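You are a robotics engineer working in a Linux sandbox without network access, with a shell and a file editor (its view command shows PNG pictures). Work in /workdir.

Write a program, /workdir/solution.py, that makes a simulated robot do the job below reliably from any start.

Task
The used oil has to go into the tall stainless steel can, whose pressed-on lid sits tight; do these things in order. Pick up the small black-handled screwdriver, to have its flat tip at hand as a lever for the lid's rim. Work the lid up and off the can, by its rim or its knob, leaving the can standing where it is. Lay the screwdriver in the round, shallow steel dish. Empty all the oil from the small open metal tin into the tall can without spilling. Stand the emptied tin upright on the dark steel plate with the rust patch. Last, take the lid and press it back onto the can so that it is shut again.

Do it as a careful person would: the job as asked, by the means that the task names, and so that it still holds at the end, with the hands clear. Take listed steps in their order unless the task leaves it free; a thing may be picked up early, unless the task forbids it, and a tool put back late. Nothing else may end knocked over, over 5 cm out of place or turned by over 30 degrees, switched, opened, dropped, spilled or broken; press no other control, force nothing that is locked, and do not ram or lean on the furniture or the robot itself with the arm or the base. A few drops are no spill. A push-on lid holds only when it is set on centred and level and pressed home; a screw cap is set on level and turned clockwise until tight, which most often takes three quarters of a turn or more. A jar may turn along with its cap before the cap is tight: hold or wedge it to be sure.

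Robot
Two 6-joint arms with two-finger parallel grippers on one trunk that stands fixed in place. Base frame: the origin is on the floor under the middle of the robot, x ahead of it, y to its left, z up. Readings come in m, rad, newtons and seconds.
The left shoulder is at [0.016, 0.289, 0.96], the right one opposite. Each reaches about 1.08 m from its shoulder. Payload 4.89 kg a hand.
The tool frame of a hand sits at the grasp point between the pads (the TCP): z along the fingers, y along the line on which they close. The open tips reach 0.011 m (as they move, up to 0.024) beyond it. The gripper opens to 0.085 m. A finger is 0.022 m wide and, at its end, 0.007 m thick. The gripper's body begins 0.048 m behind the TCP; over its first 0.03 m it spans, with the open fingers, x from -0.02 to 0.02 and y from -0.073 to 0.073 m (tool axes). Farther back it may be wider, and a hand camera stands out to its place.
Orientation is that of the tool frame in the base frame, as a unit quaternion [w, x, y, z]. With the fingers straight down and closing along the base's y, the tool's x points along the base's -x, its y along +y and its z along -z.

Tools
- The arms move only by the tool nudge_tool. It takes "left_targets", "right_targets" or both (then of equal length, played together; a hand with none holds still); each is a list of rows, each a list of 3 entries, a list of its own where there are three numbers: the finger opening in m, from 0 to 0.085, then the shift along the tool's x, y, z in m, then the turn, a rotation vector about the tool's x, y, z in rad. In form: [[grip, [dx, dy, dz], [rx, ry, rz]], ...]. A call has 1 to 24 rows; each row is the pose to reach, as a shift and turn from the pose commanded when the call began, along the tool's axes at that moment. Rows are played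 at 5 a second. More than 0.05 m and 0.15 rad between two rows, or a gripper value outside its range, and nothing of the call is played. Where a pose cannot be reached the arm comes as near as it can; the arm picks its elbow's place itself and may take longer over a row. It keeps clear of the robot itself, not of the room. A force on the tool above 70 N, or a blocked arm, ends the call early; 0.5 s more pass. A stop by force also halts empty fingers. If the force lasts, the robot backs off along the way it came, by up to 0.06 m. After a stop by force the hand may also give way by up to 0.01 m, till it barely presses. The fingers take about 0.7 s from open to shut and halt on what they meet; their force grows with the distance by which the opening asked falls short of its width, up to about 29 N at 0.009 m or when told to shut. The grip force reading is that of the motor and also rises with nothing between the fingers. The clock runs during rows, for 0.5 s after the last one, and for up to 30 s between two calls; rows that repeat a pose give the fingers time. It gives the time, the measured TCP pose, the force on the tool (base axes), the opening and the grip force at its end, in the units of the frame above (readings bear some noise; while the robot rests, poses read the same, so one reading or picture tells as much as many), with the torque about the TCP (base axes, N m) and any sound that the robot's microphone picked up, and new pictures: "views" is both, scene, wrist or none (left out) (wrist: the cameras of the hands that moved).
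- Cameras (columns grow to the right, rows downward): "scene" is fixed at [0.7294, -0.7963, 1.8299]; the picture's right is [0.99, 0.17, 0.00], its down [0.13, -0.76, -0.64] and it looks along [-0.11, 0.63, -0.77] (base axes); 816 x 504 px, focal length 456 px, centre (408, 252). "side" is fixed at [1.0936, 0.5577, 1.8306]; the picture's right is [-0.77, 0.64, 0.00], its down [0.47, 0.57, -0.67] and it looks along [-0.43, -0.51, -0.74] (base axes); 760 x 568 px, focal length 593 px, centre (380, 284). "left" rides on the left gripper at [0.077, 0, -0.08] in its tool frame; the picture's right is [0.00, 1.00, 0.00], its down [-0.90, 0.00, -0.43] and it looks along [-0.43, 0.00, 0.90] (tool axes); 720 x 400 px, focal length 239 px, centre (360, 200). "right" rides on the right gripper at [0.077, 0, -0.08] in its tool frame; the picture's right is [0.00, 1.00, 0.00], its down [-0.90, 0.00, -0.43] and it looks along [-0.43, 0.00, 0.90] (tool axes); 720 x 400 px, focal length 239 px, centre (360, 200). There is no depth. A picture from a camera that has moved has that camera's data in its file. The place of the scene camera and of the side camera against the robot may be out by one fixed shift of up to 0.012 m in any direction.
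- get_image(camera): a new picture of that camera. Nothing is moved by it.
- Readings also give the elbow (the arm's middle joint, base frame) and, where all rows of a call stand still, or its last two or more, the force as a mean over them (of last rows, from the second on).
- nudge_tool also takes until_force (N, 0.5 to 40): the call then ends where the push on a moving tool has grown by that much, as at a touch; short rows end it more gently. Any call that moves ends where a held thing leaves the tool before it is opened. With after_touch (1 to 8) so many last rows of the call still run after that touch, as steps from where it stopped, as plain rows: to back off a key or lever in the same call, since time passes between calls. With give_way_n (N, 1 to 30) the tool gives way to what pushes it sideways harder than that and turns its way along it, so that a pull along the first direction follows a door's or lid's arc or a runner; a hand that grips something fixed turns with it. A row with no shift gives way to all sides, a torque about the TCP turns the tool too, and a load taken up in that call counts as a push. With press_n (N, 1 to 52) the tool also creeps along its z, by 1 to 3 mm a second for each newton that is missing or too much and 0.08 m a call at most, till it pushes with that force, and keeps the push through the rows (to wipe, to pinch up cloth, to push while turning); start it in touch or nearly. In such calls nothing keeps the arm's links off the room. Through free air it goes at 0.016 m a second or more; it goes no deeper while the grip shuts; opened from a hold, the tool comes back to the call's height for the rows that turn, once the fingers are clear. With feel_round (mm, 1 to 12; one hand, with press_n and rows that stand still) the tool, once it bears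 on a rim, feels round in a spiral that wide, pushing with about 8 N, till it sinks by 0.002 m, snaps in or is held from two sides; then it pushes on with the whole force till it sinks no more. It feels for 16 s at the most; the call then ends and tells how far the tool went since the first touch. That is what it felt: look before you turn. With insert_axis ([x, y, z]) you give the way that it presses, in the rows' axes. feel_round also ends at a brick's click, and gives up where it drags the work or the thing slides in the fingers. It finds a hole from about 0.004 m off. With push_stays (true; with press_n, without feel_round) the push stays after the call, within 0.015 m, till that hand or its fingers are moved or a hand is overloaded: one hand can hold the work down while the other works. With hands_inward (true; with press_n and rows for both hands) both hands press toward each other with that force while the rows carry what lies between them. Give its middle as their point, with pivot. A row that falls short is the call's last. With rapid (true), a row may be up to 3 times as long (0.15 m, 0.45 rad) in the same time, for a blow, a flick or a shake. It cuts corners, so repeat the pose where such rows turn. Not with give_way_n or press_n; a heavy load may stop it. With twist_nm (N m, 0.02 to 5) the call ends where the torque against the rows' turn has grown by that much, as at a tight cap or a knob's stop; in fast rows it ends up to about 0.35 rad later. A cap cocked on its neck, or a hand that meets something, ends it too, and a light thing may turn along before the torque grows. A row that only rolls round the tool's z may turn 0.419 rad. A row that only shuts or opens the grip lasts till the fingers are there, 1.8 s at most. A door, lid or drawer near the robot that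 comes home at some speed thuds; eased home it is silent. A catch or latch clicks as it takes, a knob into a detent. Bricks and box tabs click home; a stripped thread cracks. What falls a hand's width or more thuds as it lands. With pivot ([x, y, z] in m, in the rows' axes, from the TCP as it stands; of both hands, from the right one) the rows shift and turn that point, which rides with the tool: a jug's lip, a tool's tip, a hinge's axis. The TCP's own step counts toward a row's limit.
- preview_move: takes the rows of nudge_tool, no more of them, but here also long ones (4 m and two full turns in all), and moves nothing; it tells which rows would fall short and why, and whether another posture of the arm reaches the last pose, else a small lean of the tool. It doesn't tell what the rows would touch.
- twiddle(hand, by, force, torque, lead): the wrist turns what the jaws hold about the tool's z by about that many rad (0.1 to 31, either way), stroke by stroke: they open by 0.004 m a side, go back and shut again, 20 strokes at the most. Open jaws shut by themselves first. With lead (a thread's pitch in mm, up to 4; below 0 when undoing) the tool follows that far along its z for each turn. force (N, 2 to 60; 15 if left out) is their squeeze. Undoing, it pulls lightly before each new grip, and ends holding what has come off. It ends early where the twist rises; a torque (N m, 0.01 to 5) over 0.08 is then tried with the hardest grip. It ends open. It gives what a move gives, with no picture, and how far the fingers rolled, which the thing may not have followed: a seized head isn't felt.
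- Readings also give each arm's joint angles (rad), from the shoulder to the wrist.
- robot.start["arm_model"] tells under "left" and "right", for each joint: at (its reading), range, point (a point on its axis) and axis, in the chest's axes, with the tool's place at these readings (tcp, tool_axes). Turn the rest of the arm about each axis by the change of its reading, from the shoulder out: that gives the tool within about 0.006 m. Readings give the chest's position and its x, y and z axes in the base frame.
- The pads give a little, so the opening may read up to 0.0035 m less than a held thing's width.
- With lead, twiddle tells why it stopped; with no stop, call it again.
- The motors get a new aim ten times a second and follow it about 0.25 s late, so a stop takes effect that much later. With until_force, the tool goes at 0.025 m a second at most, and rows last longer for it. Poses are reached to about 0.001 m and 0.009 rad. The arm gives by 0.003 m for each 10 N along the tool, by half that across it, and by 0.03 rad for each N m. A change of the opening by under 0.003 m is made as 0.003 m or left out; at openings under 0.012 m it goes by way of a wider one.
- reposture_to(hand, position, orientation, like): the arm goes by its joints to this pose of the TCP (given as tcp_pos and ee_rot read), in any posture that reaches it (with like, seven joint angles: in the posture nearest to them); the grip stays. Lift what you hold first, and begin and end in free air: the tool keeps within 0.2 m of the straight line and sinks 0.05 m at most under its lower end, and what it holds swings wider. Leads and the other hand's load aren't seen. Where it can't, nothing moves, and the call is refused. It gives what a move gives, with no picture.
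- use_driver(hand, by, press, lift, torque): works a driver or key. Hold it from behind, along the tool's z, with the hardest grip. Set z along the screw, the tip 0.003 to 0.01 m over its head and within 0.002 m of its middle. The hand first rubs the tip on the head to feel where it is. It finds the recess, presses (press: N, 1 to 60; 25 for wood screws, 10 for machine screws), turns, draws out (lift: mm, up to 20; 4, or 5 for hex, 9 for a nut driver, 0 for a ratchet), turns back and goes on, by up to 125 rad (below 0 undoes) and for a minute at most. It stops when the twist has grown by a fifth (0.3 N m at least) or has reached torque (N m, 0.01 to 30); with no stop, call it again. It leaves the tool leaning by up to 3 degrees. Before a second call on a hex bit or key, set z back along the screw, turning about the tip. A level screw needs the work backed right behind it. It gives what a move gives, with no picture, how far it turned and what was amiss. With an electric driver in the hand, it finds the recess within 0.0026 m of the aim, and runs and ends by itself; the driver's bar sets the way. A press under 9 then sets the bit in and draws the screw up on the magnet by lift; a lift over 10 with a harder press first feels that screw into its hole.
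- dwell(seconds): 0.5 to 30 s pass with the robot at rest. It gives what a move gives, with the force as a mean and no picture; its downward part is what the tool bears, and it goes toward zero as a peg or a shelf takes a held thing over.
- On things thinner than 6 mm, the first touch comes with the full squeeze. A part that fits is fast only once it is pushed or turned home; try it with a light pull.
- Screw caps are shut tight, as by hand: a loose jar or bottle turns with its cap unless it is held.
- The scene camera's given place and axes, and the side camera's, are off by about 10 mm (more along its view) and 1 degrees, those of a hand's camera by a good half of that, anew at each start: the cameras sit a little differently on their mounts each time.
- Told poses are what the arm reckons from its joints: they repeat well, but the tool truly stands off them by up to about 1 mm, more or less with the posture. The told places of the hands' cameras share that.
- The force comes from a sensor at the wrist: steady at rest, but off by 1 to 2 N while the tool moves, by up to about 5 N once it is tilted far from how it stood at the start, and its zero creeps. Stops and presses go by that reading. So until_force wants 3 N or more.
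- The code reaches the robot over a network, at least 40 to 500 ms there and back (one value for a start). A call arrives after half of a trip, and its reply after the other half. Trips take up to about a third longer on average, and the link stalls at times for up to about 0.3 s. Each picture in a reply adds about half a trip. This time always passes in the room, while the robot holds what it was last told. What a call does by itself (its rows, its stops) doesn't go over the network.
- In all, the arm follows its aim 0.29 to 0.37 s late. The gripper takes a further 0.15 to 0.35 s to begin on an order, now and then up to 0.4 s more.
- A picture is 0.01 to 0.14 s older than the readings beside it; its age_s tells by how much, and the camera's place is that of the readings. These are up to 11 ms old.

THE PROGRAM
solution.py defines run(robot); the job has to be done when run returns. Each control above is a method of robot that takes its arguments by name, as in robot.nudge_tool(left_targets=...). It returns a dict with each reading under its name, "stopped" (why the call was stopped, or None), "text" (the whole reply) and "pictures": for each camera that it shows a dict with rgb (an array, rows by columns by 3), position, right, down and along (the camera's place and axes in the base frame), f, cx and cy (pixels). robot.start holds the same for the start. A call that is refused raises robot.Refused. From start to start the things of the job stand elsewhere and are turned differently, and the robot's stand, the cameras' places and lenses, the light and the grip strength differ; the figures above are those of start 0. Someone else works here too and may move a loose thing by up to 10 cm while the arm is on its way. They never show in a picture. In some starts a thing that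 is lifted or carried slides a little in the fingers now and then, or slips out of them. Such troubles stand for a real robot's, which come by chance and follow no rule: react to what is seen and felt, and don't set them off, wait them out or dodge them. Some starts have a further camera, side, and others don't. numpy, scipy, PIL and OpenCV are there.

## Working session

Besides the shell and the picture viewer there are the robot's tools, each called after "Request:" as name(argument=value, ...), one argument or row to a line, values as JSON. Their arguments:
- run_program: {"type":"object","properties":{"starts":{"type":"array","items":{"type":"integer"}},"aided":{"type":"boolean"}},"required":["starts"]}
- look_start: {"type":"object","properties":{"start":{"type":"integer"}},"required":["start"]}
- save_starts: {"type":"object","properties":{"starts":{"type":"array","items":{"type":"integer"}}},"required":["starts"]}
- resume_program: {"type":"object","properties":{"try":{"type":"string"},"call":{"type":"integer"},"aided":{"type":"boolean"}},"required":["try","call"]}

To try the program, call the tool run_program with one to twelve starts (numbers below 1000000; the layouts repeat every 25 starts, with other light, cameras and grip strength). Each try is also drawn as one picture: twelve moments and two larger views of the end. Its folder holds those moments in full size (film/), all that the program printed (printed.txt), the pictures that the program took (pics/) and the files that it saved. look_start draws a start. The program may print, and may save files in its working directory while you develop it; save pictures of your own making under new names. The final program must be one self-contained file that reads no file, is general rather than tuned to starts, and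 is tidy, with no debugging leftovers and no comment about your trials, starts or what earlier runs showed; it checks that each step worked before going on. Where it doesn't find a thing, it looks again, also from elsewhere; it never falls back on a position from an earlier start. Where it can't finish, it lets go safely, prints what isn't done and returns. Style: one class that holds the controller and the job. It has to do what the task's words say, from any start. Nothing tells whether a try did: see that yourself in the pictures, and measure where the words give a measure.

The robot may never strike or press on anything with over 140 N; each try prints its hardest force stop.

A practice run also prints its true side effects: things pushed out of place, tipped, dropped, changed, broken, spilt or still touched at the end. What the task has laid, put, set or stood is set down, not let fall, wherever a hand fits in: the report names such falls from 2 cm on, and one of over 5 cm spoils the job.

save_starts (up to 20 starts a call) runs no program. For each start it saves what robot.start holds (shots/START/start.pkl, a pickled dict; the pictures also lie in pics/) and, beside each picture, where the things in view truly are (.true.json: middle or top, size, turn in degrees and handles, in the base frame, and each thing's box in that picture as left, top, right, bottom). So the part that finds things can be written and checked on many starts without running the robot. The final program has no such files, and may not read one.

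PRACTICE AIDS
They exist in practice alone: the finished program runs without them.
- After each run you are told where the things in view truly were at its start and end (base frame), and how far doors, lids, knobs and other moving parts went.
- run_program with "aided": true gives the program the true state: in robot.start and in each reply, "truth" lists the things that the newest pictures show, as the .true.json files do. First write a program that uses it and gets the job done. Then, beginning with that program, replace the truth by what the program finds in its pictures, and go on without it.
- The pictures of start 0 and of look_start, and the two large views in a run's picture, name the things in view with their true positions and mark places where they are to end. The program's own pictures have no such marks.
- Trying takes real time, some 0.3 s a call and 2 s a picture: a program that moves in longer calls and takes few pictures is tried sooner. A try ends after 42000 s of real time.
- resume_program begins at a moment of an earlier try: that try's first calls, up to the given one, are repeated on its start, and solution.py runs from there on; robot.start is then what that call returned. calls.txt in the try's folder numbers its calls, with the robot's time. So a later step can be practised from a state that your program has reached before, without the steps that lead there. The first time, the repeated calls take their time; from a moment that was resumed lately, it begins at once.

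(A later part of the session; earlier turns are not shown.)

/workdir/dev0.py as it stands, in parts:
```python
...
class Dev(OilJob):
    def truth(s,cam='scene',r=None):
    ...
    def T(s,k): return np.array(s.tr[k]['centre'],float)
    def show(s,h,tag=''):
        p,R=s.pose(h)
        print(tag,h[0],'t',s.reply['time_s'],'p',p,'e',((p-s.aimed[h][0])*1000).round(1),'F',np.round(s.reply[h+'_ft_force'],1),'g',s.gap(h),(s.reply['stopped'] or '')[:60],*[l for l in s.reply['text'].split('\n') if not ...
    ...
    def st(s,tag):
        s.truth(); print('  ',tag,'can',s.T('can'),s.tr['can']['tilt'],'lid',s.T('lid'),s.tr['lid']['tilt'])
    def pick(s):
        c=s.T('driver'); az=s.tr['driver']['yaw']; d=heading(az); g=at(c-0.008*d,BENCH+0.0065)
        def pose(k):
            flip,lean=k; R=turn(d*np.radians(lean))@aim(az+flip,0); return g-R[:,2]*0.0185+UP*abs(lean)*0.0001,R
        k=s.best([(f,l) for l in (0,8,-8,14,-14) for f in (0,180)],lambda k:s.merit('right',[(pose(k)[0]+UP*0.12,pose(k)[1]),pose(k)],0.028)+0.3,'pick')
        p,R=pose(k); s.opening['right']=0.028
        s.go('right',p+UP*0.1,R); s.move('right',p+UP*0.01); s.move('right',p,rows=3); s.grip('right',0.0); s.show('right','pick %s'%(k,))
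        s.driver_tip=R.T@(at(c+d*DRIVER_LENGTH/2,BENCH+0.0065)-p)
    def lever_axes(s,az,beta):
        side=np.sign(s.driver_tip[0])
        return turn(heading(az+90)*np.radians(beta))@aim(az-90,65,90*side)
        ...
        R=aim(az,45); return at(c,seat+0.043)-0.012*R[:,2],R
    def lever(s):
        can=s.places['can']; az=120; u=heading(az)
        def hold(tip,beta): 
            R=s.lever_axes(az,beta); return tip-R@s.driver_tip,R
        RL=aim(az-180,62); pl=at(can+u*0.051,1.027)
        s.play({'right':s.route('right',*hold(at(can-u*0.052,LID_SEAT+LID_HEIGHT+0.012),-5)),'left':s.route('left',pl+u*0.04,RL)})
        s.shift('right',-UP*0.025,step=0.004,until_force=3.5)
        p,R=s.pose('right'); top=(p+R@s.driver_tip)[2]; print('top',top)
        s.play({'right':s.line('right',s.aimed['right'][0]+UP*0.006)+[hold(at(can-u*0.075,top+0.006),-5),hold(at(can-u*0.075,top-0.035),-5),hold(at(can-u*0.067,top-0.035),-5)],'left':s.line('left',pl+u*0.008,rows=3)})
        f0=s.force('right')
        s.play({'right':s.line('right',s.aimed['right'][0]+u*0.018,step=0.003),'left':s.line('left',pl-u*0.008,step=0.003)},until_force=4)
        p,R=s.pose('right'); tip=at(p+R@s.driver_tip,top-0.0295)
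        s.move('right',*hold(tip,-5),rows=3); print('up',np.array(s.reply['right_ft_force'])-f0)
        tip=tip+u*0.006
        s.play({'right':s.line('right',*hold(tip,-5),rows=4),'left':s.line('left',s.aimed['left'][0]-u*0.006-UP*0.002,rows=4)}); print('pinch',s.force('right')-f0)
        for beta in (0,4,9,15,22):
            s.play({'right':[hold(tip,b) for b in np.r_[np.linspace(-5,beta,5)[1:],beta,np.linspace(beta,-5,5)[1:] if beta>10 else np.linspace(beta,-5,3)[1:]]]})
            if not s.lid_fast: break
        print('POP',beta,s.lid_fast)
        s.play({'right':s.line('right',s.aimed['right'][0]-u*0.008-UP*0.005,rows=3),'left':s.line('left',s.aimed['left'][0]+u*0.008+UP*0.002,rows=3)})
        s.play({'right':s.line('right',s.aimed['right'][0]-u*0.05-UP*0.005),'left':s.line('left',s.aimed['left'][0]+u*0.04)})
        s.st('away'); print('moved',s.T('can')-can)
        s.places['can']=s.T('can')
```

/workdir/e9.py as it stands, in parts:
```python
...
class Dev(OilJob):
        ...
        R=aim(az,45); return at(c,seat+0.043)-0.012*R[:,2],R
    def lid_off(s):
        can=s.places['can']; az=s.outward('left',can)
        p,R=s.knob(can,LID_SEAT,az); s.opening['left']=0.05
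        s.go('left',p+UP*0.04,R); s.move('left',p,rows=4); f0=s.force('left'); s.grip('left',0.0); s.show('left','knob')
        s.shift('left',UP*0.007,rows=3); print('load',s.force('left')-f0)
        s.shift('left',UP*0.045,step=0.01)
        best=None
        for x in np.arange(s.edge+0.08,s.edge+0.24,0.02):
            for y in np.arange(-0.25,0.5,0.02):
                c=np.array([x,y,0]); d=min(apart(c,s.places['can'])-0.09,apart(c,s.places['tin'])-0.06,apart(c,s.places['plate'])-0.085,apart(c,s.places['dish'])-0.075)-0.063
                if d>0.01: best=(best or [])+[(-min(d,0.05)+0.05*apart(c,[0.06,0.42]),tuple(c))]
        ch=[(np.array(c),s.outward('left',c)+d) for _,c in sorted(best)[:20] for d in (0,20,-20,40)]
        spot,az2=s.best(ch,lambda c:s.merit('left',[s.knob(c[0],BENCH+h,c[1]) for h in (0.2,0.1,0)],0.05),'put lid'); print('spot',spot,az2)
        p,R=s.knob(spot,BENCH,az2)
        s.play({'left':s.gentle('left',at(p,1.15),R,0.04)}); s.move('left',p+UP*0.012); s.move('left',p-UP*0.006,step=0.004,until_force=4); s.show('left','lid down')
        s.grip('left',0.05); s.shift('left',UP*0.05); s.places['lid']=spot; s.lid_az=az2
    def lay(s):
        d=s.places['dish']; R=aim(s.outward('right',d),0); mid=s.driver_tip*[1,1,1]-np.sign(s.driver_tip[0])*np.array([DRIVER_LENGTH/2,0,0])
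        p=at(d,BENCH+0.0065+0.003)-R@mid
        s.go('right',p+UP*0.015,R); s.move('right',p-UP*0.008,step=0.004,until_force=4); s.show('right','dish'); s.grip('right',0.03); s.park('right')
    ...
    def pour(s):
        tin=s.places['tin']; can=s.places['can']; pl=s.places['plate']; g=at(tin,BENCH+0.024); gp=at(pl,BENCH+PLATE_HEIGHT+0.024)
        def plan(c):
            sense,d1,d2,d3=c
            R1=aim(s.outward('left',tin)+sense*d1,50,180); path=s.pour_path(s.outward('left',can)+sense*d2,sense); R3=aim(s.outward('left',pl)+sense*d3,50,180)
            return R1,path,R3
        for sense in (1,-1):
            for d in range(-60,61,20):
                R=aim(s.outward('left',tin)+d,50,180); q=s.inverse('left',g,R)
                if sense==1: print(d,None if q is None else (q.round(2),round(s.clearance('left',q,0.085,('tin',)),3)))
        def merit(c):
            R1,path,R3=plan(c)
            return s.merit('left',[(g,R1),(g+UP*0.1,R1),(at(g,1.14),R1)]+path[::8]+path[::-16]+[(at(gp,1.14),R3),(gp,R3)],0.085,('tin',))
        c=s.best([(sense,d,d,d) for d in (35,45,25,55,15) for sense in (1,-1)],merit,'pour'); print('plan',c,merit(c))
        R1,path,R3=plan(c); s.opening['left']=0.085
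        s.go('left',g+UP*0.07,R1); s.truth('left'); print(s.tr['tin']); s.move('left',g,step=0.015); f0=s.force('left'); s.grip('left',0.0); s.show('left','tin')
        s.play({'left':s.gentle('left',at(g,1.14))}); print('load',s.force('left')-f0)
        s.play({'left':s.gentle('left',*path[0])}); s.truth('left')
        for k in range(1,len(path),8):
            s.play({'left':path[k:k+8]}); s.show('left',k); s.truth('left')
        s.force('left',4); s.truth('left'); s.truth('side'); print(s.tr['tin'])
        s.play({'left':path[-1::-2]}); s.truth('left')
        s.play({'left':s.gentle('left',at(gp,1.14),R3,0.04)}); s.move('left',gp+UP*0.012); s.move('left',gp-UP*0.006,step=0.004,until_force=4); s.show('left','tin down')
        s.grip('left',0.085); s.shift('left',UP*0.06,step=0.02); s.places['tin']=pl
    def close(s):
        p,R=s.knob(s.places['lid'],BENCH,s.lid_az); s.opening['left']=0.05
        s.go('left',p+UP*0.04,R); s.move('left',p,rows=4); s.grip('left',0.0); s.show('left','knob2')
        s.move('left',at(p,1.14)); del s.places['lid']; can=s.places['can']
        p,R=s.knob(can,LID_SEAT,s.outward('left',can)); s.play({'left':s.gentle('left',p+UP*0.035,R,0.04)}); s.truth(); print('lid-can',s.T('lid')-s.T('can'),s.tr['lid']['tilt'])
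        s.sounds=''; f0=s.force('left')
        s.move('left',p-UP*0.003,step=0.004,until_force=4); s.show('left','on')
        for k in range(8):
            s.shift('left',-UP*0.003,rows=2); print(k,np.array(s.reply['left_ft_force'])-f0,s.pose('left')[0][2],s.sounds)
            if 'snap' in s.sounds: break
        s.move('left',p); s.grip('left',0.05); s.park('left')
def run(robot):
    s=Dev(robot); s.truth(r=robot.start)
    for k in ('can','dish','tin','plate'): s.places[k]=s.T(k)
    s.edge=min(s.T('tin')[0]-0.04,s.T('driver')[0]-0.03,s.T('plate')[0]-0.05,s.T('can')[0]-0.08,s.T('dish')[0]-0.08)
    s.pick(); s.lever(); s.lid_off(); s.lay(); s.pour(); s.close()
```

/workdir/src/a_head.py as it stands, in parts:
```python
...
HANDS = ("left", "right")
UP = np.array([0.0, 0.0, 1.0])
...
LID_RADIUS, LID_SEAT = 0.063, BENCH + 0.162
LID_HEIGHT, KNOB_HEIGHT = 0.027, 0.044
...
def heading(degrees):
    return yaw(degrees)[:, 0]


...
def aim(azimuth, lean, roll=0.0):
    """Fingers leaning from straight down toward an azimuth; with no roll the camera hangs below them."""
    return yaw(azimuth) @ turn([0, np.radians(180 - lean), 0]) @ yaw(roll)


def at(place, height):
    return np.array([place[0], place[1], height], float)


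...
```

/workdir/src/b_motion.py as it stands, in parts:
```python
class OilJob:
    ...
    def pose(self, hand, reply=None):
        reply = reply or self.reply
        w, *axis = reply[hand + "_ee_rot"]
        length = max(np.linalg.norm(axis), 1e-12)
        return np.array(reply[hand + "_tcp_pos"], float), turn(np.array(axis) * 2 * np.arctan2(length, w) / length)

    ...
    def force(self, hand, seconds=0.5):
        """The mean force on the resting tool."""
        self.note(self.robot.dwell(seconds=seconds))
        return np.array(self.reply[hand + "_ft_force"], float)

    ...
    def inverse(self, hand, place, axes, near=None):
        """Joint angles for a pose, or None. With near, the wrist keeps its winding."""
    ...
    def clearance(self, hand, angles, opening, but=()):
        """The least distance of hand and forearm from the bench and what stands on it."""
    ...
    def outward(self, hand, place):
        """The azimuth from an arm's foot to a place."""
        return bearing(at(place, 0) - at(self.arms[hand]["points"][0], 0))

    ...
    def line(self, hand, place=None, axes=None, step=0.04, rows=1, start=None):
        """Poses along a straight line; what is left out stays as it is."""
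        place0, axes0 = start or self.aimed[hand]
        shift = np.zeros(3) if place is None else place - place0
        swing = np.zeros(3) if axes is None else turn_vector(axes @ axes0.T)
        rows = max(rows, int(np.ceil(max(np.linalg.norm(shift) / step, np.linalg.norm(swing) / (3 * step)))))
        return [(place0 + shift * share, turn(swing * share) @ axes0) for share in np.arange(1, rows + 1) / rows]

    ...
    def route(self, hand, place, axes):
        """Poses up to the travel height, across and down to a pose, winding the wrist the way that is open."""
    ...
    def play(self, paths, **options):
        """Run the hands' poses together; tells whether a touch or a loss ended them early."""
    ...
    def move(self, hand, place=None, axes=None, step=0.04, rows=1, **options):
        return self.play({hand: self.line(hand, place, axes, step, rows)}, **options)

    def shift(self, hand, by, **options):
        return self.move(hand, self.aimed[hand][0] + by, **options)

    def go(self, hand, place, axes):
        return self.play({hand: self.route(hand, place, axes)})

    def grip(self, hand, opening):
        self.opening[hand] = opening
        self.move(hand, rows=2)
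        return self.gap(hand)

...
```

Request:
resume_program(
  try="runs/016_start4",
  call=14,
  aided=true,
)

```text
start 4: the program ran to its end; ended at 49 s after 17 calls; force stops 0; side effects: small driver is still touched; picture: runs/017_start4/film.png
truly, at the start (base frame, m): small screwdriver middle [0.664, -0.06, 0.886], turned -173.0 degrees; stainless rag can middle [0.706, 0.235, 0.971], turned -139.0 degrees; steel parts dish middle [0.699, -0.345, 0.901], turned 125.0 degrees; open oil tin middle [0.617, 0.039, 0.901], turned 22.0 degrees; rusty steel plate middle [0.651, 0.422, 0.885], turned -146.0 degrees; rag can lid middle [0.706, 0.235, 1.064], turned -139.0 degrees
truly, at the end (base frame, m): small screwdriver middle [0.756, 0.148, 1.032], turned 120.0 degrees; stainless rag can middle [0.708, 0.233, 0.971], turned -139.0 degrees; steel parts dish middle [0.699, -0.345, 0.901], turned 125.0 degrees; open oil tin middle [0.617, 0.039, 0.901], turned 22.0 degrees; rusty steel plate middle [0.651, 0.422, 0.885], turned -146.0 degrees; rag can lid middle [0.707, 0.233, 1.064], turned -139.0 degrees; rough steel block middle [0.88, -0.01, 0.895], turned -90.0 degrees; bright steel plate middle [0.875, 0.325, 0.886], turned -101.0 degrees; oil brush middle [1.005, 0.25, 0.886], turned -107.0 degrees; plastic rinsing cup middle [1.055, 0.07, 0.918], turned -90.0 degrees; scratched aluminium plate middle [0.925, 0.525, 0.886], turned -52.0 degrees; coarse buffing disc middle [0.895, -0.175, 0.885], turned -90.0 degrees; wire brush middle [1.085, 0.338, 0.894], turned -99.0 degrees; tarnished copper bar middle [0.995, -0.188, 0.888], turned -33.0 degrees
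True 28.0 ['heard: pop']
dwell 29.7 [  4.4 -11.2  -2.8] [-4.  13.4  1.5]
dwell 31.4 [  4.3 -10.9  -2.6] [-3.9 13.4  1.6]
dwell 33.1 [  4.2 -10.9  -2.7] [-3.9 13.2  1.4]
    can [0.708 0.234 0.971] 0 lid [0.707 0.234 1.064] 1
down 34.6 [  5.  -11.9  -0.4] [-3.8 12.9  1.6]
down 35.8 [  4.9 -12.8   1.7] [-3.3 12.9  1.1]
down 37.1 [  4.8 -13.    4. ] [-3.  12.8  1.1]
    can [0.708 0.234 0.971] 0 lid [0.707 0.234 1.064] 0
out 38.6 [ 2.6 -9.7  3.2] [-2.8 12.6  1.5]
    t 39.9 ['heard: snap']
out 39.9 [ 2.  -6.6  2.5] [-3.1 11.9  1.2]
out 41.1 [ 1.  -4.3  1.7] [-1.2 10.   1.5]
out 42.3 [-0.5 -2.7 -0.4] [0.2 7.8 1.6]
left 43.6 [-0.9 -2.2 -0.2] [ 2.8  3.  -1.4]
left 44.8 [-1.9  0.3 -0.7] [ 2.9  1.3 -1.9]
left 46.0 [-1.9  0.5 -0.6] [ 3.2  1.3 -1.4]
    can [0.708 0.233 0.971] 0 lid [0.707 0.233 1.064] 0
```

```bash
cd /workdir && grep -l snap runs/00*/printed.txt runs/010*/printed.txt runs/011*/printed.txt; for f in $(grep -l snap runs/00*/printed.txt runs/010*/printed.txt runs/011*/printed.txt); do echo == $f; grep -B22 -A2 snap $f | cut -c1-190; done | head -90
```

```text
runs/009_start0/printed.txt
== runs/009_start0/printed.txt
push only K 32.7 T -3.1 N 38.9 F 13.1 dl [-1.2  1.4 -0.1] dr [ 0.7  0.8 -0.9] [] 
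   can [0.851, 0.012, 0.971] 0 83.0 lid [0.851, 0.012, 1.064] 0 84.0
   can [0.85, 0.011, 0.971] 0 83.0 lid [0.85, 0.011, 1.064] 0 83.0
 l t 20.5 p [0.844  0.0177 1.0934] e [-1.   0.7  3.9] re [-0.3 -0.2  0. ] F [-2.2 -1.1  5.7] M [-0.11  0.05 -0.03] g 0.0224 28.5 
 l t 21.6 p [0.8439 0.0178 1.0933] e [-1.1  0.8  7.8] re [-0.3 -0.5  0. ] F [-1.3 -1.1 12.2] M [-0.16 -0.04 -0.08] g 0.0224 28.7 
 l t 22.7 p [0.8438 0.0178 1.0932] e [-1.2  0.8 11.7] re [-0.6 -1.1 -0.1] F [-0.3 -1.3 18.5] M [-0.19 -0.12 -0.11] g 0.0224 28.7 
 l t 23.8 p [0.8441 0.0179 1.0929] e [-0.9  0.9 15.4] re [-0.7 -1.1 -0.2] F [ 1.3 -1.9 23.6] M [-0.28 -0.09 -0.1 ] g 0.0224 29.3 
 l t 24.9 p [0.844  0.018  1.0927] e [-1.   1.  19.2] re [-0.9 -1.3 -0.2] F [ 2.7 -1.9 30.2] M [-0.38 -0.07 -0.12] g 0.0224 28.5 
 l t 26.0 p [0.8439 0.018  1.0926] e [-1.1  1.  23.1] re [-1.  -1.6 -0.3] F [ 3.6 -2.  36.2] M [-0.44 -0.05 -0.14] g 0.0224 28.6 
   can [0.851, 0.011, 0.971] 0 83.0 lid [0.851, 0.011, 1.064] 0 84.0
load K 4.8 T 0.3 N 5.4 F 0.7 dl [ 0.2  0.7 -0.2] dr [ 0.1 -0.1 -0.4] [] 
load K 8.8 T 0.6 N 7.6 F 3.5 dl [-0.6  0.6  1.4] dr [ 1.1  0.7 -1.7] ['heard: pop'] 
pull K 8.0 T 2.1 N 6.9 F 3.5 dl [-0.4  0.4  1.6] dr [ 1.2  0.7 -1.8] [] 
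pull K 8.7 T 3.0 N 8.3 F 3.4 dl [-0.6  0.   2.3] dr [ 0.9  0.4 -1.7] [] 
pull K 7.4 T 2.2 N 7.1 F 4.5 dl [-0.6  0.2  2.9] dr [ 0.9  0.5 -2.6] [] 
pull K 7.5 T 3.0 N 7.4 F 4.2 dl [-0.5 -0.3  3.4] dr [ 0.8  0.2 -2.8] [] 
pull K 6.9 T 4.5 N 7.3 F 4.8 dl [-0.7 -0.2  3.9] dr [ 0.7  0.  -3.1] [] 
pull K 6.4 T 4.7 N 7.8 F 4.5 dl [-0.8 -0.2  4.2] dr [ 0.7  0.  -3.3] [] 
pull K 7.0 T 4.6 N 7.6 F 3.5 dl [-1.1  0.   5.5] dr [ 0.8  0.2 -3.7] [] 
   can [0.852, 0.012, 0.972] 1 82.0 lid [0.85, 0.01, 1.07] 1 84.0
   can [0.851, 0.01, 0.971] 0 82.0 lid [0.851, 0.011, 1.065] 0 84.0
 l t 41.4 p [0.8445 0.0176 1.0937] e [-0.5  0.6  4.2] re [-0.2 -0.2  0.1] F [-0.4 -1.2  6.7] M [-0.12  0.01  0.  ] g 0.0224 28.9 
 l t 42.5 p [0.8444 0.0171 1.0926] e [-0.6  0.1  7.1] re [-0.4 -0.5 -0. ] F [ 0.2 -3.6 11.2] M [-0.2  -0.01 -0.08] g 0.0224 28.0  heard: snap
   can [0.851, 0.01, 0.971] 0 82.0 lid [0.851, 0.01, 1.064] 0 84.0
load K 5.9 T 3.6 N 6.2 F 2.0 dl [ 0.   0.4 -0.3] dr [ 0.2 -0.6 -0.2] [] 
```

```bash
cd /workdir && cat > e11.py <<'EOF'
def run(robot):
    s=Dev(robot); s.opening['right']=0.0; u=heading(120)
    def F(t): print(t,s.reply['time_s'],np.round(s.reply['right_ft_force'],1),np.round(s.reply['left_ft_force'],1),round(s.pose('right')[0][2],4),round(s.pose('left')[0][2],4))
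    def both(r,l): s.play({'right':s.line('right',s.aimed['right'][0]+r,rows=2),'left':s.line('left',s.aimed['left'][0]+l,rows=2)})
    for k in range(6): both(-u*0.001,u*0.001+UP*0.0005); F('ease')
    s.st('')
    for k in range(6): both(0*u,UP*0.0015); F('left up')
    s.st('')
    for k in range(4): both(UP*0.002,UP*0.002); F('both up')
    s.st('')
    for k in range(6): both(-UP*0.0025,-UP*0.0025); F('both down')
    s.st('')
    both(-u*0.02,u*0.02); s.force('right',2.0); s.st('')
EOF
cat src/a_head.py src/b_motion.py dev0.py e11.py > solution.py
```

```text
(no output)
```

Request:
resume_program(
  try="runs/016_start4",
  call=14,
  aided=true,
)

```text
start 4: the program ran to its end; ended at 61 s after 29 calls; force stops 0; side effects: small driver is still touched; picture: runs/018_start4/film.png
truly, at the start (base frame, m): small screwdriver middle [0.664, -0.06, 0.886], turned -173.0 degrees; stainless rag can middle [0.706, 0.235, 0.971], turned -139.0 degrees; steel parts dish middle [0.699, -0.345, 0.901], turned 125.0 degrees; open oil tin middle [0.617, 0.039, 0.901], turned 22.0 degrees; rusty steel plate middle [0.651, 0.422, 0.885], turned -146.0 degrees; rag can lid middle [0.706, 0.235, 1.064], turned -139.0 degrees
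truly, at the end (base frame, m): small screwdriver middle [0.766, 0.133, 1.03], turned 120.0 degrees; stainless rag can middle [0.707, 0.234, 0.971], turned -138.0 degrees; steel parts dish middle [0.699, -0.345, 0.901], turned 125.0 degrees; open oil tin middle [0.617, 0.039, 0.901], turned 22.0 degrees; rusty steel plate middle [0.651, 0.422, 0.885], turned -146.0 degrees; rag can lid middle [0.707, 0.234, 1.065], turned -138.0 degrees; rough steel block middle [0.88, -0.01, 0.895], turned -90.0 degrees; bright steel plate middle [0.875, 0.325, 0.886], turned -101.0 degrees; oil brush middle [1.005, 0.25, 0.886], turned -107.0 degrees; plastic rinsing cup middle [1.055, 0.07, 0.918], turned -90.0 degrees; coarse buffing disc middle [0.895, -0.175, 0.885], turned -90.0 degrees; scratched aluminium plate middle [0.925, 0.525, 0.886], turned -52.0 degrees; wire brush middle [1.085, 0.338, 0.894], turned -99.0 degrees; tarnished copper bar middle [0.995, -0.188, 0.888], turned -33.0 degrees; medium buffing disc middle [0.872, -0.285, 0.885], turned -90.0 degrees
ease 29.2 [  3.8 -10.4  -2.5] [-3.3 13.1 -0.2] 1.0448 1.0268
ease 30.5 [ 3.1 -7.7 -2.3] [-2.2 10.2 -0.3] 1.0449 1.0268
ease 31.7 [ 1.1 -6.1 -2. ] [ 0.7  9.  -2.4] 1.0451 1.0271
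ease 33.0 [ 0.3 -3.9 -1.9] [ 1.4  6.6 -2.3] 1.0451 1.0271
ease 34.2 [-1.1 -2.4 -2.1] [ 3.   5.  -3.1] 1.0453 1.0274
ease 35.5 [-1.5 -0.9 -0.6] [ 3.9  2.  -2.6] 1.0448 1.0284
    can [0.707 0.234 0.971] 0 lid [0.707 0.234 1.064] 1
left up 37.0 [-1.6 -1.  -0.5] [ 3.6  1.9 -2.3] 1.0443 1.0293
left up 38.2 [-1.5 -0.9 -0.6] [ 3.4  1.8 -2.1] 1.0443 1.0309
left up 39.5 [-1.6 -0.9 -0.9] [ 2.9  2.  -1.8] 1.0442 1.0324
left up 40.7 [-1.6 -0.8 -0.7] [ 3.1  1.9 -2.1] 1.0442 1.0339
left up 42.0 [-1.7 -0.6 -0.6] [ 2.7  1.6 -2.8] 1.0444 1.0357
left up 43.2 [-1.8 -0.3 -0.4] [ 3.   1.9 -2.4] 1.0444 1.0369
    can [0.707 0.234 0.971] 0 lid [0.707 0.234 1.066] 1
both up 44.8 [-1.7  0.5 -1.7] [ 3.8  1.9 -2.2] 1.0463 1.0389
both up 46.0 [-2.   0.8 -1.4] [ 2.8  2.2 -2.3] 1.0484 1.0409
both up 47.3 [-1.8  0.4 -2.1] [ 3.1  1.8 -2.6] 1.0506 1.0428
both up 48.5 [-1.8  0.1 -1.6] [ 2.8  2.1 -2.2] 1.0529 1.0447
    can [0.707 0.234 0.971] 0 lid [0.707 0.234 1.074] 1
both down 50.1 [-1.3 -0.1 -1.3] [ 3.1  1.9 -1.7] 1.0506 1.0427
both down 51.4 [-1.9  0.4 -1.3] [ 2.5  1.9 -1.9] 1.0475 1.0402
both down 52.6 [-1.8  0.  -0.8] [ 1.9  2.  -1.6] 1.0452 1.0372
both down 53.9 [-1.8  0.6 -0.5] [ 2.6  1.7 -0.8] 1.0431 1.0353
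both down 55.1 [-2.3  0.8  0.7] [ 3.2  1.6 -0.5] 1.0401 1.0323
both down 56.3 [-1.9  0.9 -0.3] [ 2.7  2.2 -1.3] 1.038 1.0301
    can [0.707 0.234 0.971] 0 lid [0.707 0.234 1.065] 0
    can [0.707 0.234 0.971] 0 lid [0.707 0.234 1.065] 0
```

```bash
cd /workdir && python - <<'EOF'
s=open('dev0.py').read()
s=s[:s.index('    def lever(s):')]+'''    def lever(s):
        can=s.places['can']; az=120; u=heading(az)
        def hold(tip,beta): 
            R=s.lever_axes(az,beta); return tip-R@s.driver_tip,R
        RL=aim(az-180,62); pl=at(can+u*0.051,1.032)
        s.play({'right':s.route('right',*hold(at(can-u*0.052,LID_SEAT+LID_HEIGHT+0.012),-5)),'left':s.route('left',pl+u*0.04,RL)})
        s.shift('right',-UP*0.025,step=0.004,until_force=3.5)
        p,R=s.pose('right'); top=(p+R@s.driver_tip)[2]; print('top',top)
        s.play({'right':s.line('right',s.aimed['right'][0]+UP*0.006)+[hold(at(can-u*0.075,top+0.006),-5),hold(at(can-u*0.075,top-0.035),-5),hold(at(can-u*0.067,top-0.035),-5)],'left':s.line('left',pl+u*0.008,rows=3)})
        for squeeze in (0.007,0.009,0.011,0.011):
            f0=s.force('right')
            s.play({'right':s.line('right',s.aimed['right'][0]+u*0.018,step=0.003),'left':s.line('left',s.aimed['left'][0]-u*0.018,step=0.003)},until_force=4)
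            p,R=s.pose('right'); tip=at(p+R@s.driver_tip,top-0.0295)
            s.move('right',*hold(tip,-5),rows=3)
            tip=tip+u*squeeze
            s.play({'right':s.line('right',*hold(tip,-5),rows=4),'left':s.line('left',at(s.aimed['left'][0]-u*squeeze,pl[2]-0.002),rows=4)}); print('pinch',s.force('right')-f0)
            for beta in range(-1,20,4):
                s.move('right',*hold(tip,beta),rows=2)
                if not s.lid_fast: break
            print('POP',beta,s.lid_fast)
            pr,pm=s.pose('right')[0],s.pose('left')[0]
            s.play({'right':s.line('right',at(pr,s.aimed['right'][0][2]),rows=6),'left':s.line('left',at(pm,1.0355),rows=6)}); print('eased',np.array(s.reply['right_ft_force'])-f0)
            up=0 if s.lid_fast else 0.005
            if up: s.play({h:s.line(h,s.aimed[h][0]+UP*up,rows=3) for h in HANDS}); s.st('raised')
            tip=s.aimed['right'][0]+s.aimed['right'][1]@s.driver_tip
            a=s.line('right',*hold(at(tip,top-0.035),-5),rows=5); b=s.line('left',at(pm,pl[2]),rows=len(a))
            s.play({'right':a+[(a[-1][0]-u*0.007,a[-1][1])],'left':b+[(b[-1][0]+u*0.007,b[-1][1])]})
            if not s.lid_fast: break
        s.play({'right':s.line('right',s.aimed['right'][0]-u*0.05),'left':s.line('left',s.aimed['left'][0]+u*0.04)})
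        s.st('away'); print('moved',s.T('can')-can)
        s.places['can']=s.T('can')
'''
open('dev0.py','w').write(s)
e=open('e9.py').read()
t=e[e.index('    def lid_off(s):'):]
t=t.replace("""        s.shift('left',UP*0.007,rows=3); print('load',s.force('left')-f0)
""","""        s.shift('left',UP*0.007,rows=3); f=s.force('left')-f0; print('load',f)
        if f[2]<-3.2: s.move('left',p,rows=3); s.grip('left',0.05); raise RuntimeError('heavy')
""").replace("BENCH+0.0065+0.003)","BENCH+0.02)").replace("""        for sense in (1,-1):
            for d in range(-60,61,20):
                R=aim(s.outward('left',tin)+d,50,180); q=s.inverse('left',g,R)
                if sense==1: print(d,None if q is None else (q.round(2),round(s.clearance('left',q,0.085,('tin',)),3)))
""","").replace("s.sounds=''; ","").replace(",s.sounds)",")").replace("if 'snap' in s.sounds: break","if s.lid_fast: break").replace("for y in np.arange(-0.25,0.5,0.02)","for y in np.arange(-0.25,0.35,0.02)").replace("s.show('left',k); s.truth('left')","s.truth('left')").replace("s.truth('left'); print(s.tr['tin'])","s.truth('left')").replace("; print(s.tr['tin'])","")
t=t.replace("    s.pick(); s.lever(); s.lid_off(); s.lay(); s.pour(); s.close()","    try: s.pick(); s.lever(); s.go('right',at(s.places['dish'],1.15),aim(0,0,0)); s.lid_off(); s.lay(); s.pour(); s.close()\n    except RuntimeError as e: print('!!',e)")
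open('e12.py','w').write(t)
EOF
cat src/a_head.py src/b_motion.py dev0.py e12.py > solution.py; python fake.py 7 | grep -v heard | tail -5
```

```text
spot [ 0.702 -0.21   0.   ] -44.46277660466492
plan (-1, 15, 15, 15) 0.8884320611952171
load [0. 0. 0.]
lid-can [0.    0.    0.093] 0
0 [0. 0. 0.] 1.0874852813742388
```

Request:
run_program(
  starts=[7,11,5,4],
  aided=true,
)

```text
start 7: the program ran to its end; ended at 228 s after 126 calls; force stops 0; side effects: small driver was dragged, not carried; picture: runs/019_start7/film.png
truly, at the start (base frame, m): small screwdriver middle [0.68, -0.138, 0.886], turned 20.0 degrees; stainless rag can middle [0.743, -0.019, 0.971], turned -138.0 degrees; steel parts dish middle [0.702, -0.391, 0.901], turned 45.0 degrees; open oil tin middle [0.758, 0.187, 0.901], turned -89.0 degrees; rusty steel plate middle [0.711, 0.383, 0.885], turned 172.0 degrees; rag can lid middle [0.743, -0.019, 1.064], turned -138.0 degrees
truly, at the end (base frame, m): small screwdriver middle [0.745, -0.226, 0.887], turned 17.0 degrees; stainless rag can middle [0.758, -0.031, 0.971], turned -139.0 degrees; steel parts dish middle [0.702, -0.391, 0.901], turned 45.0 degrees; open oil tin middle [0.715, 0.384, 0.911], turned -70.0 degrees; rusty steel plate middle [0.711, 0.383, 0.885], turned 172.0 degrees; rag can lid middle [0.759, -0.031, 1.065], turned -140.0 degrees
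truly, parts that move: vice jaw slides from -36 (shut) to 70 (open) mm: -0.4 at the start, -0.4 to -0.4 on the way, -0.4 at the end
pick (0, 0) r t 8.3 p [ 0.6725 -0.1415  0.9048] e [ 0.  -0.8 -0.2] F [ 0.1 -0.3  0.6] g 0.0 
top 1.0564258071062742
pinch [ 0.2  0.  -0.5]
POP 19 True
eased [ 0.9 -1.3 -0.3]
pinch [ 13.6 -18.9  -0.5]
POP 19 True
eased [ 3.2 -4.6  0.9]
pinch [ 14.5 -24.   -0.2]
    t 72.2 ['heard: pop']
POP 19 False
eased [ 2.1 -3.7  1.5]
   raised can [ 0.761 -0.037  0.977] 6 lid [ 0.757 -0.027  1.075] 7
   away can [ 0.758 -0.032  0.971] 0 lid [ 0.759 -0.032  1.065] 0
moved [ 0.015 -0.013  0.   ]
knob l t 93.9 p [ 0.7504 -0.0275  1.0952] e [-0.5 -0.1  1.7] F [1.  2.6 4.6] g 0.0227 
load [-0.5  0.2 -1.8]
spot [ 0.702 -0.21   0.   ] -44.46277660466492
lid down l t 104.9 p [ 0.6955 -0.2041  0.9359] e [0. 0. 0.] F [0.9 1.2 1.4] g 0.0227 stopped in row 4 (left hand): the force on the tool changed 
dish r t 112.1 p [ 0.6953 -0.3925  0.9171] e [0. 0. 0.] F [-0.1 -0.3  0.8] g 0.0 stopped in row 6 (right hand): the force on the tool changed
plan (-1, 15, 15, 15) 0.8884189018582814
tin l t 134.2 p [0.758  0.1876 0.9045] e [0.  0.6 0.5] F [1.  2.2 0.8] g 0.0648 
load [-0.4  0.2 -1.5]
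tin down l t 186.2 p [0.7116 0.3835 0.9199] e [0. 0. 0.] F [1.8 2.3 0. ] g 0.0643 stopped in row 4 (left hand): the force on the tool changed 
knob2 l t 202.8 p [ 0.695  -0.2036  0.9351] e [-0.9  0.5  3.6] F [1.1 1.5 6.7] g 0.0224 
lid-can [ 0.004 -0.003  0.128] 3
on l t 211.0 p [ 0.7502 -0.0276  1.1135] e [0. 0. 0.] F [1.2 1.8 1.2] g 0.0224 stopped in row 7 (left hand): the force on the tool changed 
0 [ 1.3 -0.1  5.3] 1.1135
1 [ 2.6 -0.8  9.8] 1.1133
2 [ 2.  -1.3  9.8] 1.1104
3 [-0.2  0.7  0.4] 1.1021
4 [0.1 0.3 3.8] 1.1008
5 [-0.7  1.1  2.8] 1.0973
6 [-1.5  1.7  7. ] 1.0966
7 [-2.3  2.8 10.9] 1.0964

start 11: the program ran to its end; ended at 220 s after 109 calls; force stops 0; side effects: none; picture: runs/019_start11/film.png
truly, at the start (base frame, m): small screwdriver middle [0.701, -0.187, 0.886], turned -60.0 degrees; stainless rag can middle [0.736, -0.017, 0.971], turned 35.0 degrees; steel parts dish middle [0.744, -0.345, 0.901], turned 11.0 degrees; open oil tin middle [0.696, 0.154, 0.901], turned 155.0 degrees; rusty steel plate middle [0.749, 0.507, 0.885], turned -95.0 degrees; rag can lid middle [0.736, -0.017, 1.064], turned 35.0 degrees
truly, at the end (base frame, m): small screwdriver middle [0.743, -0.345, 0.9], turned 6.0 degrees; stainless rag can middle [0.741, -0.017, 0.971], turned 38.0 degrees; steel parts dish middle [0.744, -0.345, 0.901], turned 11.0 degrees; open oil tin middle [0.75, 0.508, 0.911], turned -175.0 degrees; rusty steel plate middle [0.749, 0.507, 0.885], turned -95.0 degrees; rag can lid middle [0.741, -0.017, 1.064], turned 39.0 degrees
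pick (0, 0) r t 8.6 p [ 0.6966 -0.1794  0.9045] e [-0.4  0.7 -0.5] F [-0.4  0.6  0.4] g 0.0128 
top 1.070562713547318
pinch [  9.2 -13.7  -3.4]
    t 32.3 ['heard: pop']
POP 3 False
    t 34.4 ['heard: snap']
eased [ 0.6 -0.5 -2.3]
pinch [ 13.  -20.5  -2.8]
    t 46.6 ['heard: pop']
POP 3 False
    t 48.8 ['heard: snap']
eased [ 2.5 -2.7 -2.4]
pinch [ 14.4 -25.   -2.3]
    t 61.0 ['heard: pop']
POP 3 False
eased [ 1.  -3.1 -0.5]
   raised can [ 0.741 -0.017  0.972] 1 lid [ 0.742 -0.018  1.069] 0
   away can [ 0.741 -0.017  0.971] 0 lid [ 0.741 -0.017  1.065] 0
moved [0.005 0.    0.   ]
knob l t 84.3 p [ 0.7335 -0.013   1.0938] e [-0.4 -0.6  0.3] F [-2.1 -1.   1. ] g 0.0225 
load [-0.2 -0.3 -1.3]
spot [0.776 0.31  0.   ] -8.733005173715313
lid down l t 97.0 p [0.7678 0.3108 0.9305] e [0. 0. 0.] F [-0.9 -0.4  0.2] g 0.0225 stopped in row 5 (left hand): the force on the tool changed 
dish r t 104.8 p [ 0.7349 -0.3462  0.9184] e [0. 0. 0.] F [0.2 0.6 1.6] g 0.0128 stopped in row 6 (right hand): the force on the tool changed
plan (-1, 15, 15, 15) 0.8884317316797444
tin l t 126.1 p [0.6962 0.1541 0.9047] e [0.2 0.1 0.7] F [-1.5 -1.4  1.7] g 0.0655 
load [ 0.6 -0.4 -0.7]
tin down l t 182.0 p [0.7493 0.5074 0.9147] e [0. 0. 0.] F [-0.3 -0.2  0.6] g 0.0655 stopped in row 5 (left hand): the force on the tool changed 
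knob2 l t 198.6 p [0.767  0.3113 0.9313] e [-0.6  0.  -0.2] F [-1.3 -1.3  1.5] g 0.0225 
lid-can [-0.001  0.001  0.128] 0
on l t 209.2 p [ 0.7319 -0.0127  1.095 ] e [0. 0. 0.] F [-0.6 -1.3  0.9] g 0.0225 stopped in row 10 (left hand): the force on the tool changed
0 [ 1.1 -0.3  6. ] 1.0948
1 [ 1.3 -0.5  9.6] 1.0946
    t 213.2 ['heard: snap']
2 [ 2.9 -1.6 13.6] 1.0937

start 5: the program ran to its end; ended at 217 s after 104 calls; force stops 0; side effects: none; picture: runs/019_start5/film.png
truly, at the start (base frame, m): small screwdriver middle [0.578, -0.289, 0.886], turned -85.0 degrees; stainless rag can middle [0.649, -0.092, 0.971], turned 47.0 degrees; steel parts dish middle [0.686, -0.28, 0.901], turned 81.0 degrees; open oil tin middle [0.674, 0.133, 0.901], turned 49.0 degrees; rusty steel plate middle [0.624, 0.413, 0.885], turned 42.0 degrees; rag can lid middle [0.649, -0.092, 1.064], turned 47.0 degrees
truly, at the end (base frame, m): small screwdriver middle [0.687, -0.284, 0.901], turned 13.0 degrees; stainless rag can middle [0.651, -0.093, 0.971], turned 44.0 degrees; steel parts dish middle [0.686, -0.28, 0.901], turned 81.0 degrees; open oil tin middle [0.624, 0.413, 0.911], turned 73.0 degrees; rusty steel plate middle [0.624, 0.413, 0.885], turned 42.0 degrees; rag can lid middle [0.651, -0.094, 1.065], turned 41.0 degrees
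pick (0, 14) r t 10.0 p [ 0.5721 -0.2814  0.906 ] e [-0.7  0.   0.1] F [-2.1 -0.5  3.4] g 0.0127 
top 1.0711894260306494
pinch [  8.9 -16.6  -2.4]
    t 32.6 ['heard: pop']
POP -1 False
    t 34.8 ['heard: snap']
eased [ 0.4 -1.4 -1.7]
pinch [ 12.5 -19.9  -0.9]
    t 47.2 ['heard: pop']
POP 3 False
eased [ 1.8 -0.6  0. ]
   raised can [ 0.65  -0.093  0.972] 1 lid [ 0.651 -0.094  1.071] 1
   away can [ 0.651 -0.093  0.971] 0 lid [ 0.651 -0.094  1.065] 0
moved [ 0.002 -0.001  0.   ]
knob l t 70.6 p [ 0.6443 -0.0873  1.0937] e [-0.3  0.1  0.2] F [-1.6  1.8 -1.3] g 0.0228 
load [ 0.2  0.5 -1.1]
spot [0.788 0.29  0.   ] -10.123538508843996
lid down l t 83.8 p [0.7789 0.2923 0.9366] e [0. 0. 0.] F [ 0.8 -0.3 -0.5] g 0.0228 stopped in row 5 (left hand): the force on the tool changed 
dish r t 92.2 p [ 0.6777 -0.2815  0.9207] e [0. 0. 0.] F [0.3 0.3 1.3] g 0.0127 stopped in row 6 (right hand): the force on the tool changed
plan (-1, 15, 15, 15) 0.8884522444448132
tin l t 113.4 p [0.6736 0.1325 0.9054] e [-0.4 -0.5  1.4] F [-1.   1.4 -1.7] g 0.0657 
load [ 0.1  0.2 -0.5]
tin down l t 171.2 p [0.6235 0.4129 0.9154] e [0. 0. 0.] F [0.3 0.7 0.2] g 0.0657 stopped in row 5 (left hand): the force on the tool changed 
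knob2 l t 188.7 p [0.7793 0.2914 0.9362] e [-0.3 -0.1  4.7] F [-1.2  0.  10. ] g 0.0224 
lid-can [ 0.004 -0.004  0.128] 6
on l t 198.9 p [ 0.6445 -0.0885  1.1168] e [0. 0. 0.] F [-0.6  2.1 -2.8] g 0.0224 stopped in row 5 (left hand): the force on the tool changed 
0 [ 0.7 -1.3  0.9] 1.1152
1 [ 0.7 -1.9  5.7] 1.1143
2 [ 1.3 -2.3  7.8] 1.1125
3 [ 2.  -3.3 13.5] 1.1124
4 [ 2.9 -4.2 18.7] 1.1122
5 [ 3.8 -5.2 22.1] 1.1121
6 [ 4.3 -6.2 26.7] 1.1118
7 [ 4.5 -7.6 33.1] 1.1117

start 4: the program ran to its end; ended at 180 s after 89 calls; force stops 0; side effects: none; picture: runs/019_start4/film.png
truly, at the start (base frame, m): small screwdriver middle [0.664, -0.06, 0.886], turned -173.0 degrees; stainless rag can middle [0.706, 0.235, 0.971], turned -139.0 degrees; steel parts dish middle [0.699, -0.345, 0.901], turned 125.0 degrees; open oil tin middle [0.617, 0.039, 0.901], turned 22.0 degrees; rusty steel plate middle [0.651, 0.422, 0.885], turned -146.0 degrees; rag can lid middle [0.706, 0.235, 1.064], turned -139.0 degrees
truly, at the end (base frame, m): small screwdriver middle [0.699, -0.345, 0.9], turned -174.0 degrees; stainless rag can middle [0.708, 0.235, 0.971], turned -139.0 degrees; steel parts dish middle [0.699, -0.345, 0.901], turned 125.0 degrees; open oil tin middle [0.652, 0.423, 0.911], turned 58.0 degrees; rusty steel plate middle [0.651, 0.422, 0.885], turned -146.0 degrees; rag can lid middle [0.708, 0.235, 1.064], turned -139.0 degrees
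pick (180, 0) r t 8.2 p [ 0.6715 -0.0592  0.9048] e [-0.4 -0.2 -0.2] F [-0.5 -0.8 -0.2] g 0.0129 
top 1.070457534150718
pinch [  7.9 -15.3  -1.9]
    t 27.0 ['heard: pop']
POP -1 False
eased [ 1.7 -2.7 -0.2]
   raised can [0.707 0.234 0.971] 0 lid [0.708 0.233 1.07 ] 1
   away can [0.708 0.234 0.971] 0 lid [0.708 0.234 1.065] 0
moved [ 0.002 -0.001  0.   ]
knob l t 47.8 p [0.6995 0.2362 1.0941] e [-0.3 -0.1  0.6] F [ 4.5  0.7 -0.7] g 0.0228 
load [-0.1  0.2 -2.3]
spot [ 0.657 -0.13   0.   ] -42.65173731584242
lid down l t 60.2 p [ 0.6509 -0.1244  0.9306] e [0. 0. 0.] F [ 3.3  1.2 -0.2] g 0.0228 stopped in row 5 (left hand): the force on the tool changed 
dish r t 67.8 p [ 0.707  -0.3444  0.9188] e [0. 0. 0.] F [ 0.9 -0.1  1. ] g 0.0129 stopped in row 6 (right hand): the force on the tool changed
plan (-1, 15, 15, 15) 0.8884854487999897
tin l t 89.8 p [0.6173 0.0394 0.9044] e [0.3 0.4 0.4] F [ 3.7  1.3 -0.7] g 0.0653 
load [-0.4 -0.4 -2.4]
tin down l t 141.8 p [0.6517 0.4224 0.9145] e [0. 0. 0.] F [ 4.9  0.2 -1.8] g 0.0653 stopped in row 5 (left hand): the force on the tool changed 
knob2 l t 158.4 p [ 0.6506 -0.1244  0.9307] e [-0.2 -0.1 -0.8] F [2.8 1.1 0.3] g 0.0228 
lid-can [0.001 0.    0.128] 0
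on l t 169.0 p [0.6999 0.2357 1.0943] e [0. 0. 0.] F [ 3.7  0.8 -2.5] g 0.0228 stopped in row 10 (left hand): the force on the tool changed
0 [0.4 0.4 4.7] 1.094
1 [ 0.8  0.4 10.1] 1.0939
    t 172.7 ['heard: snap']
2 [-1.3  1.9 13.6] 1.0929
```

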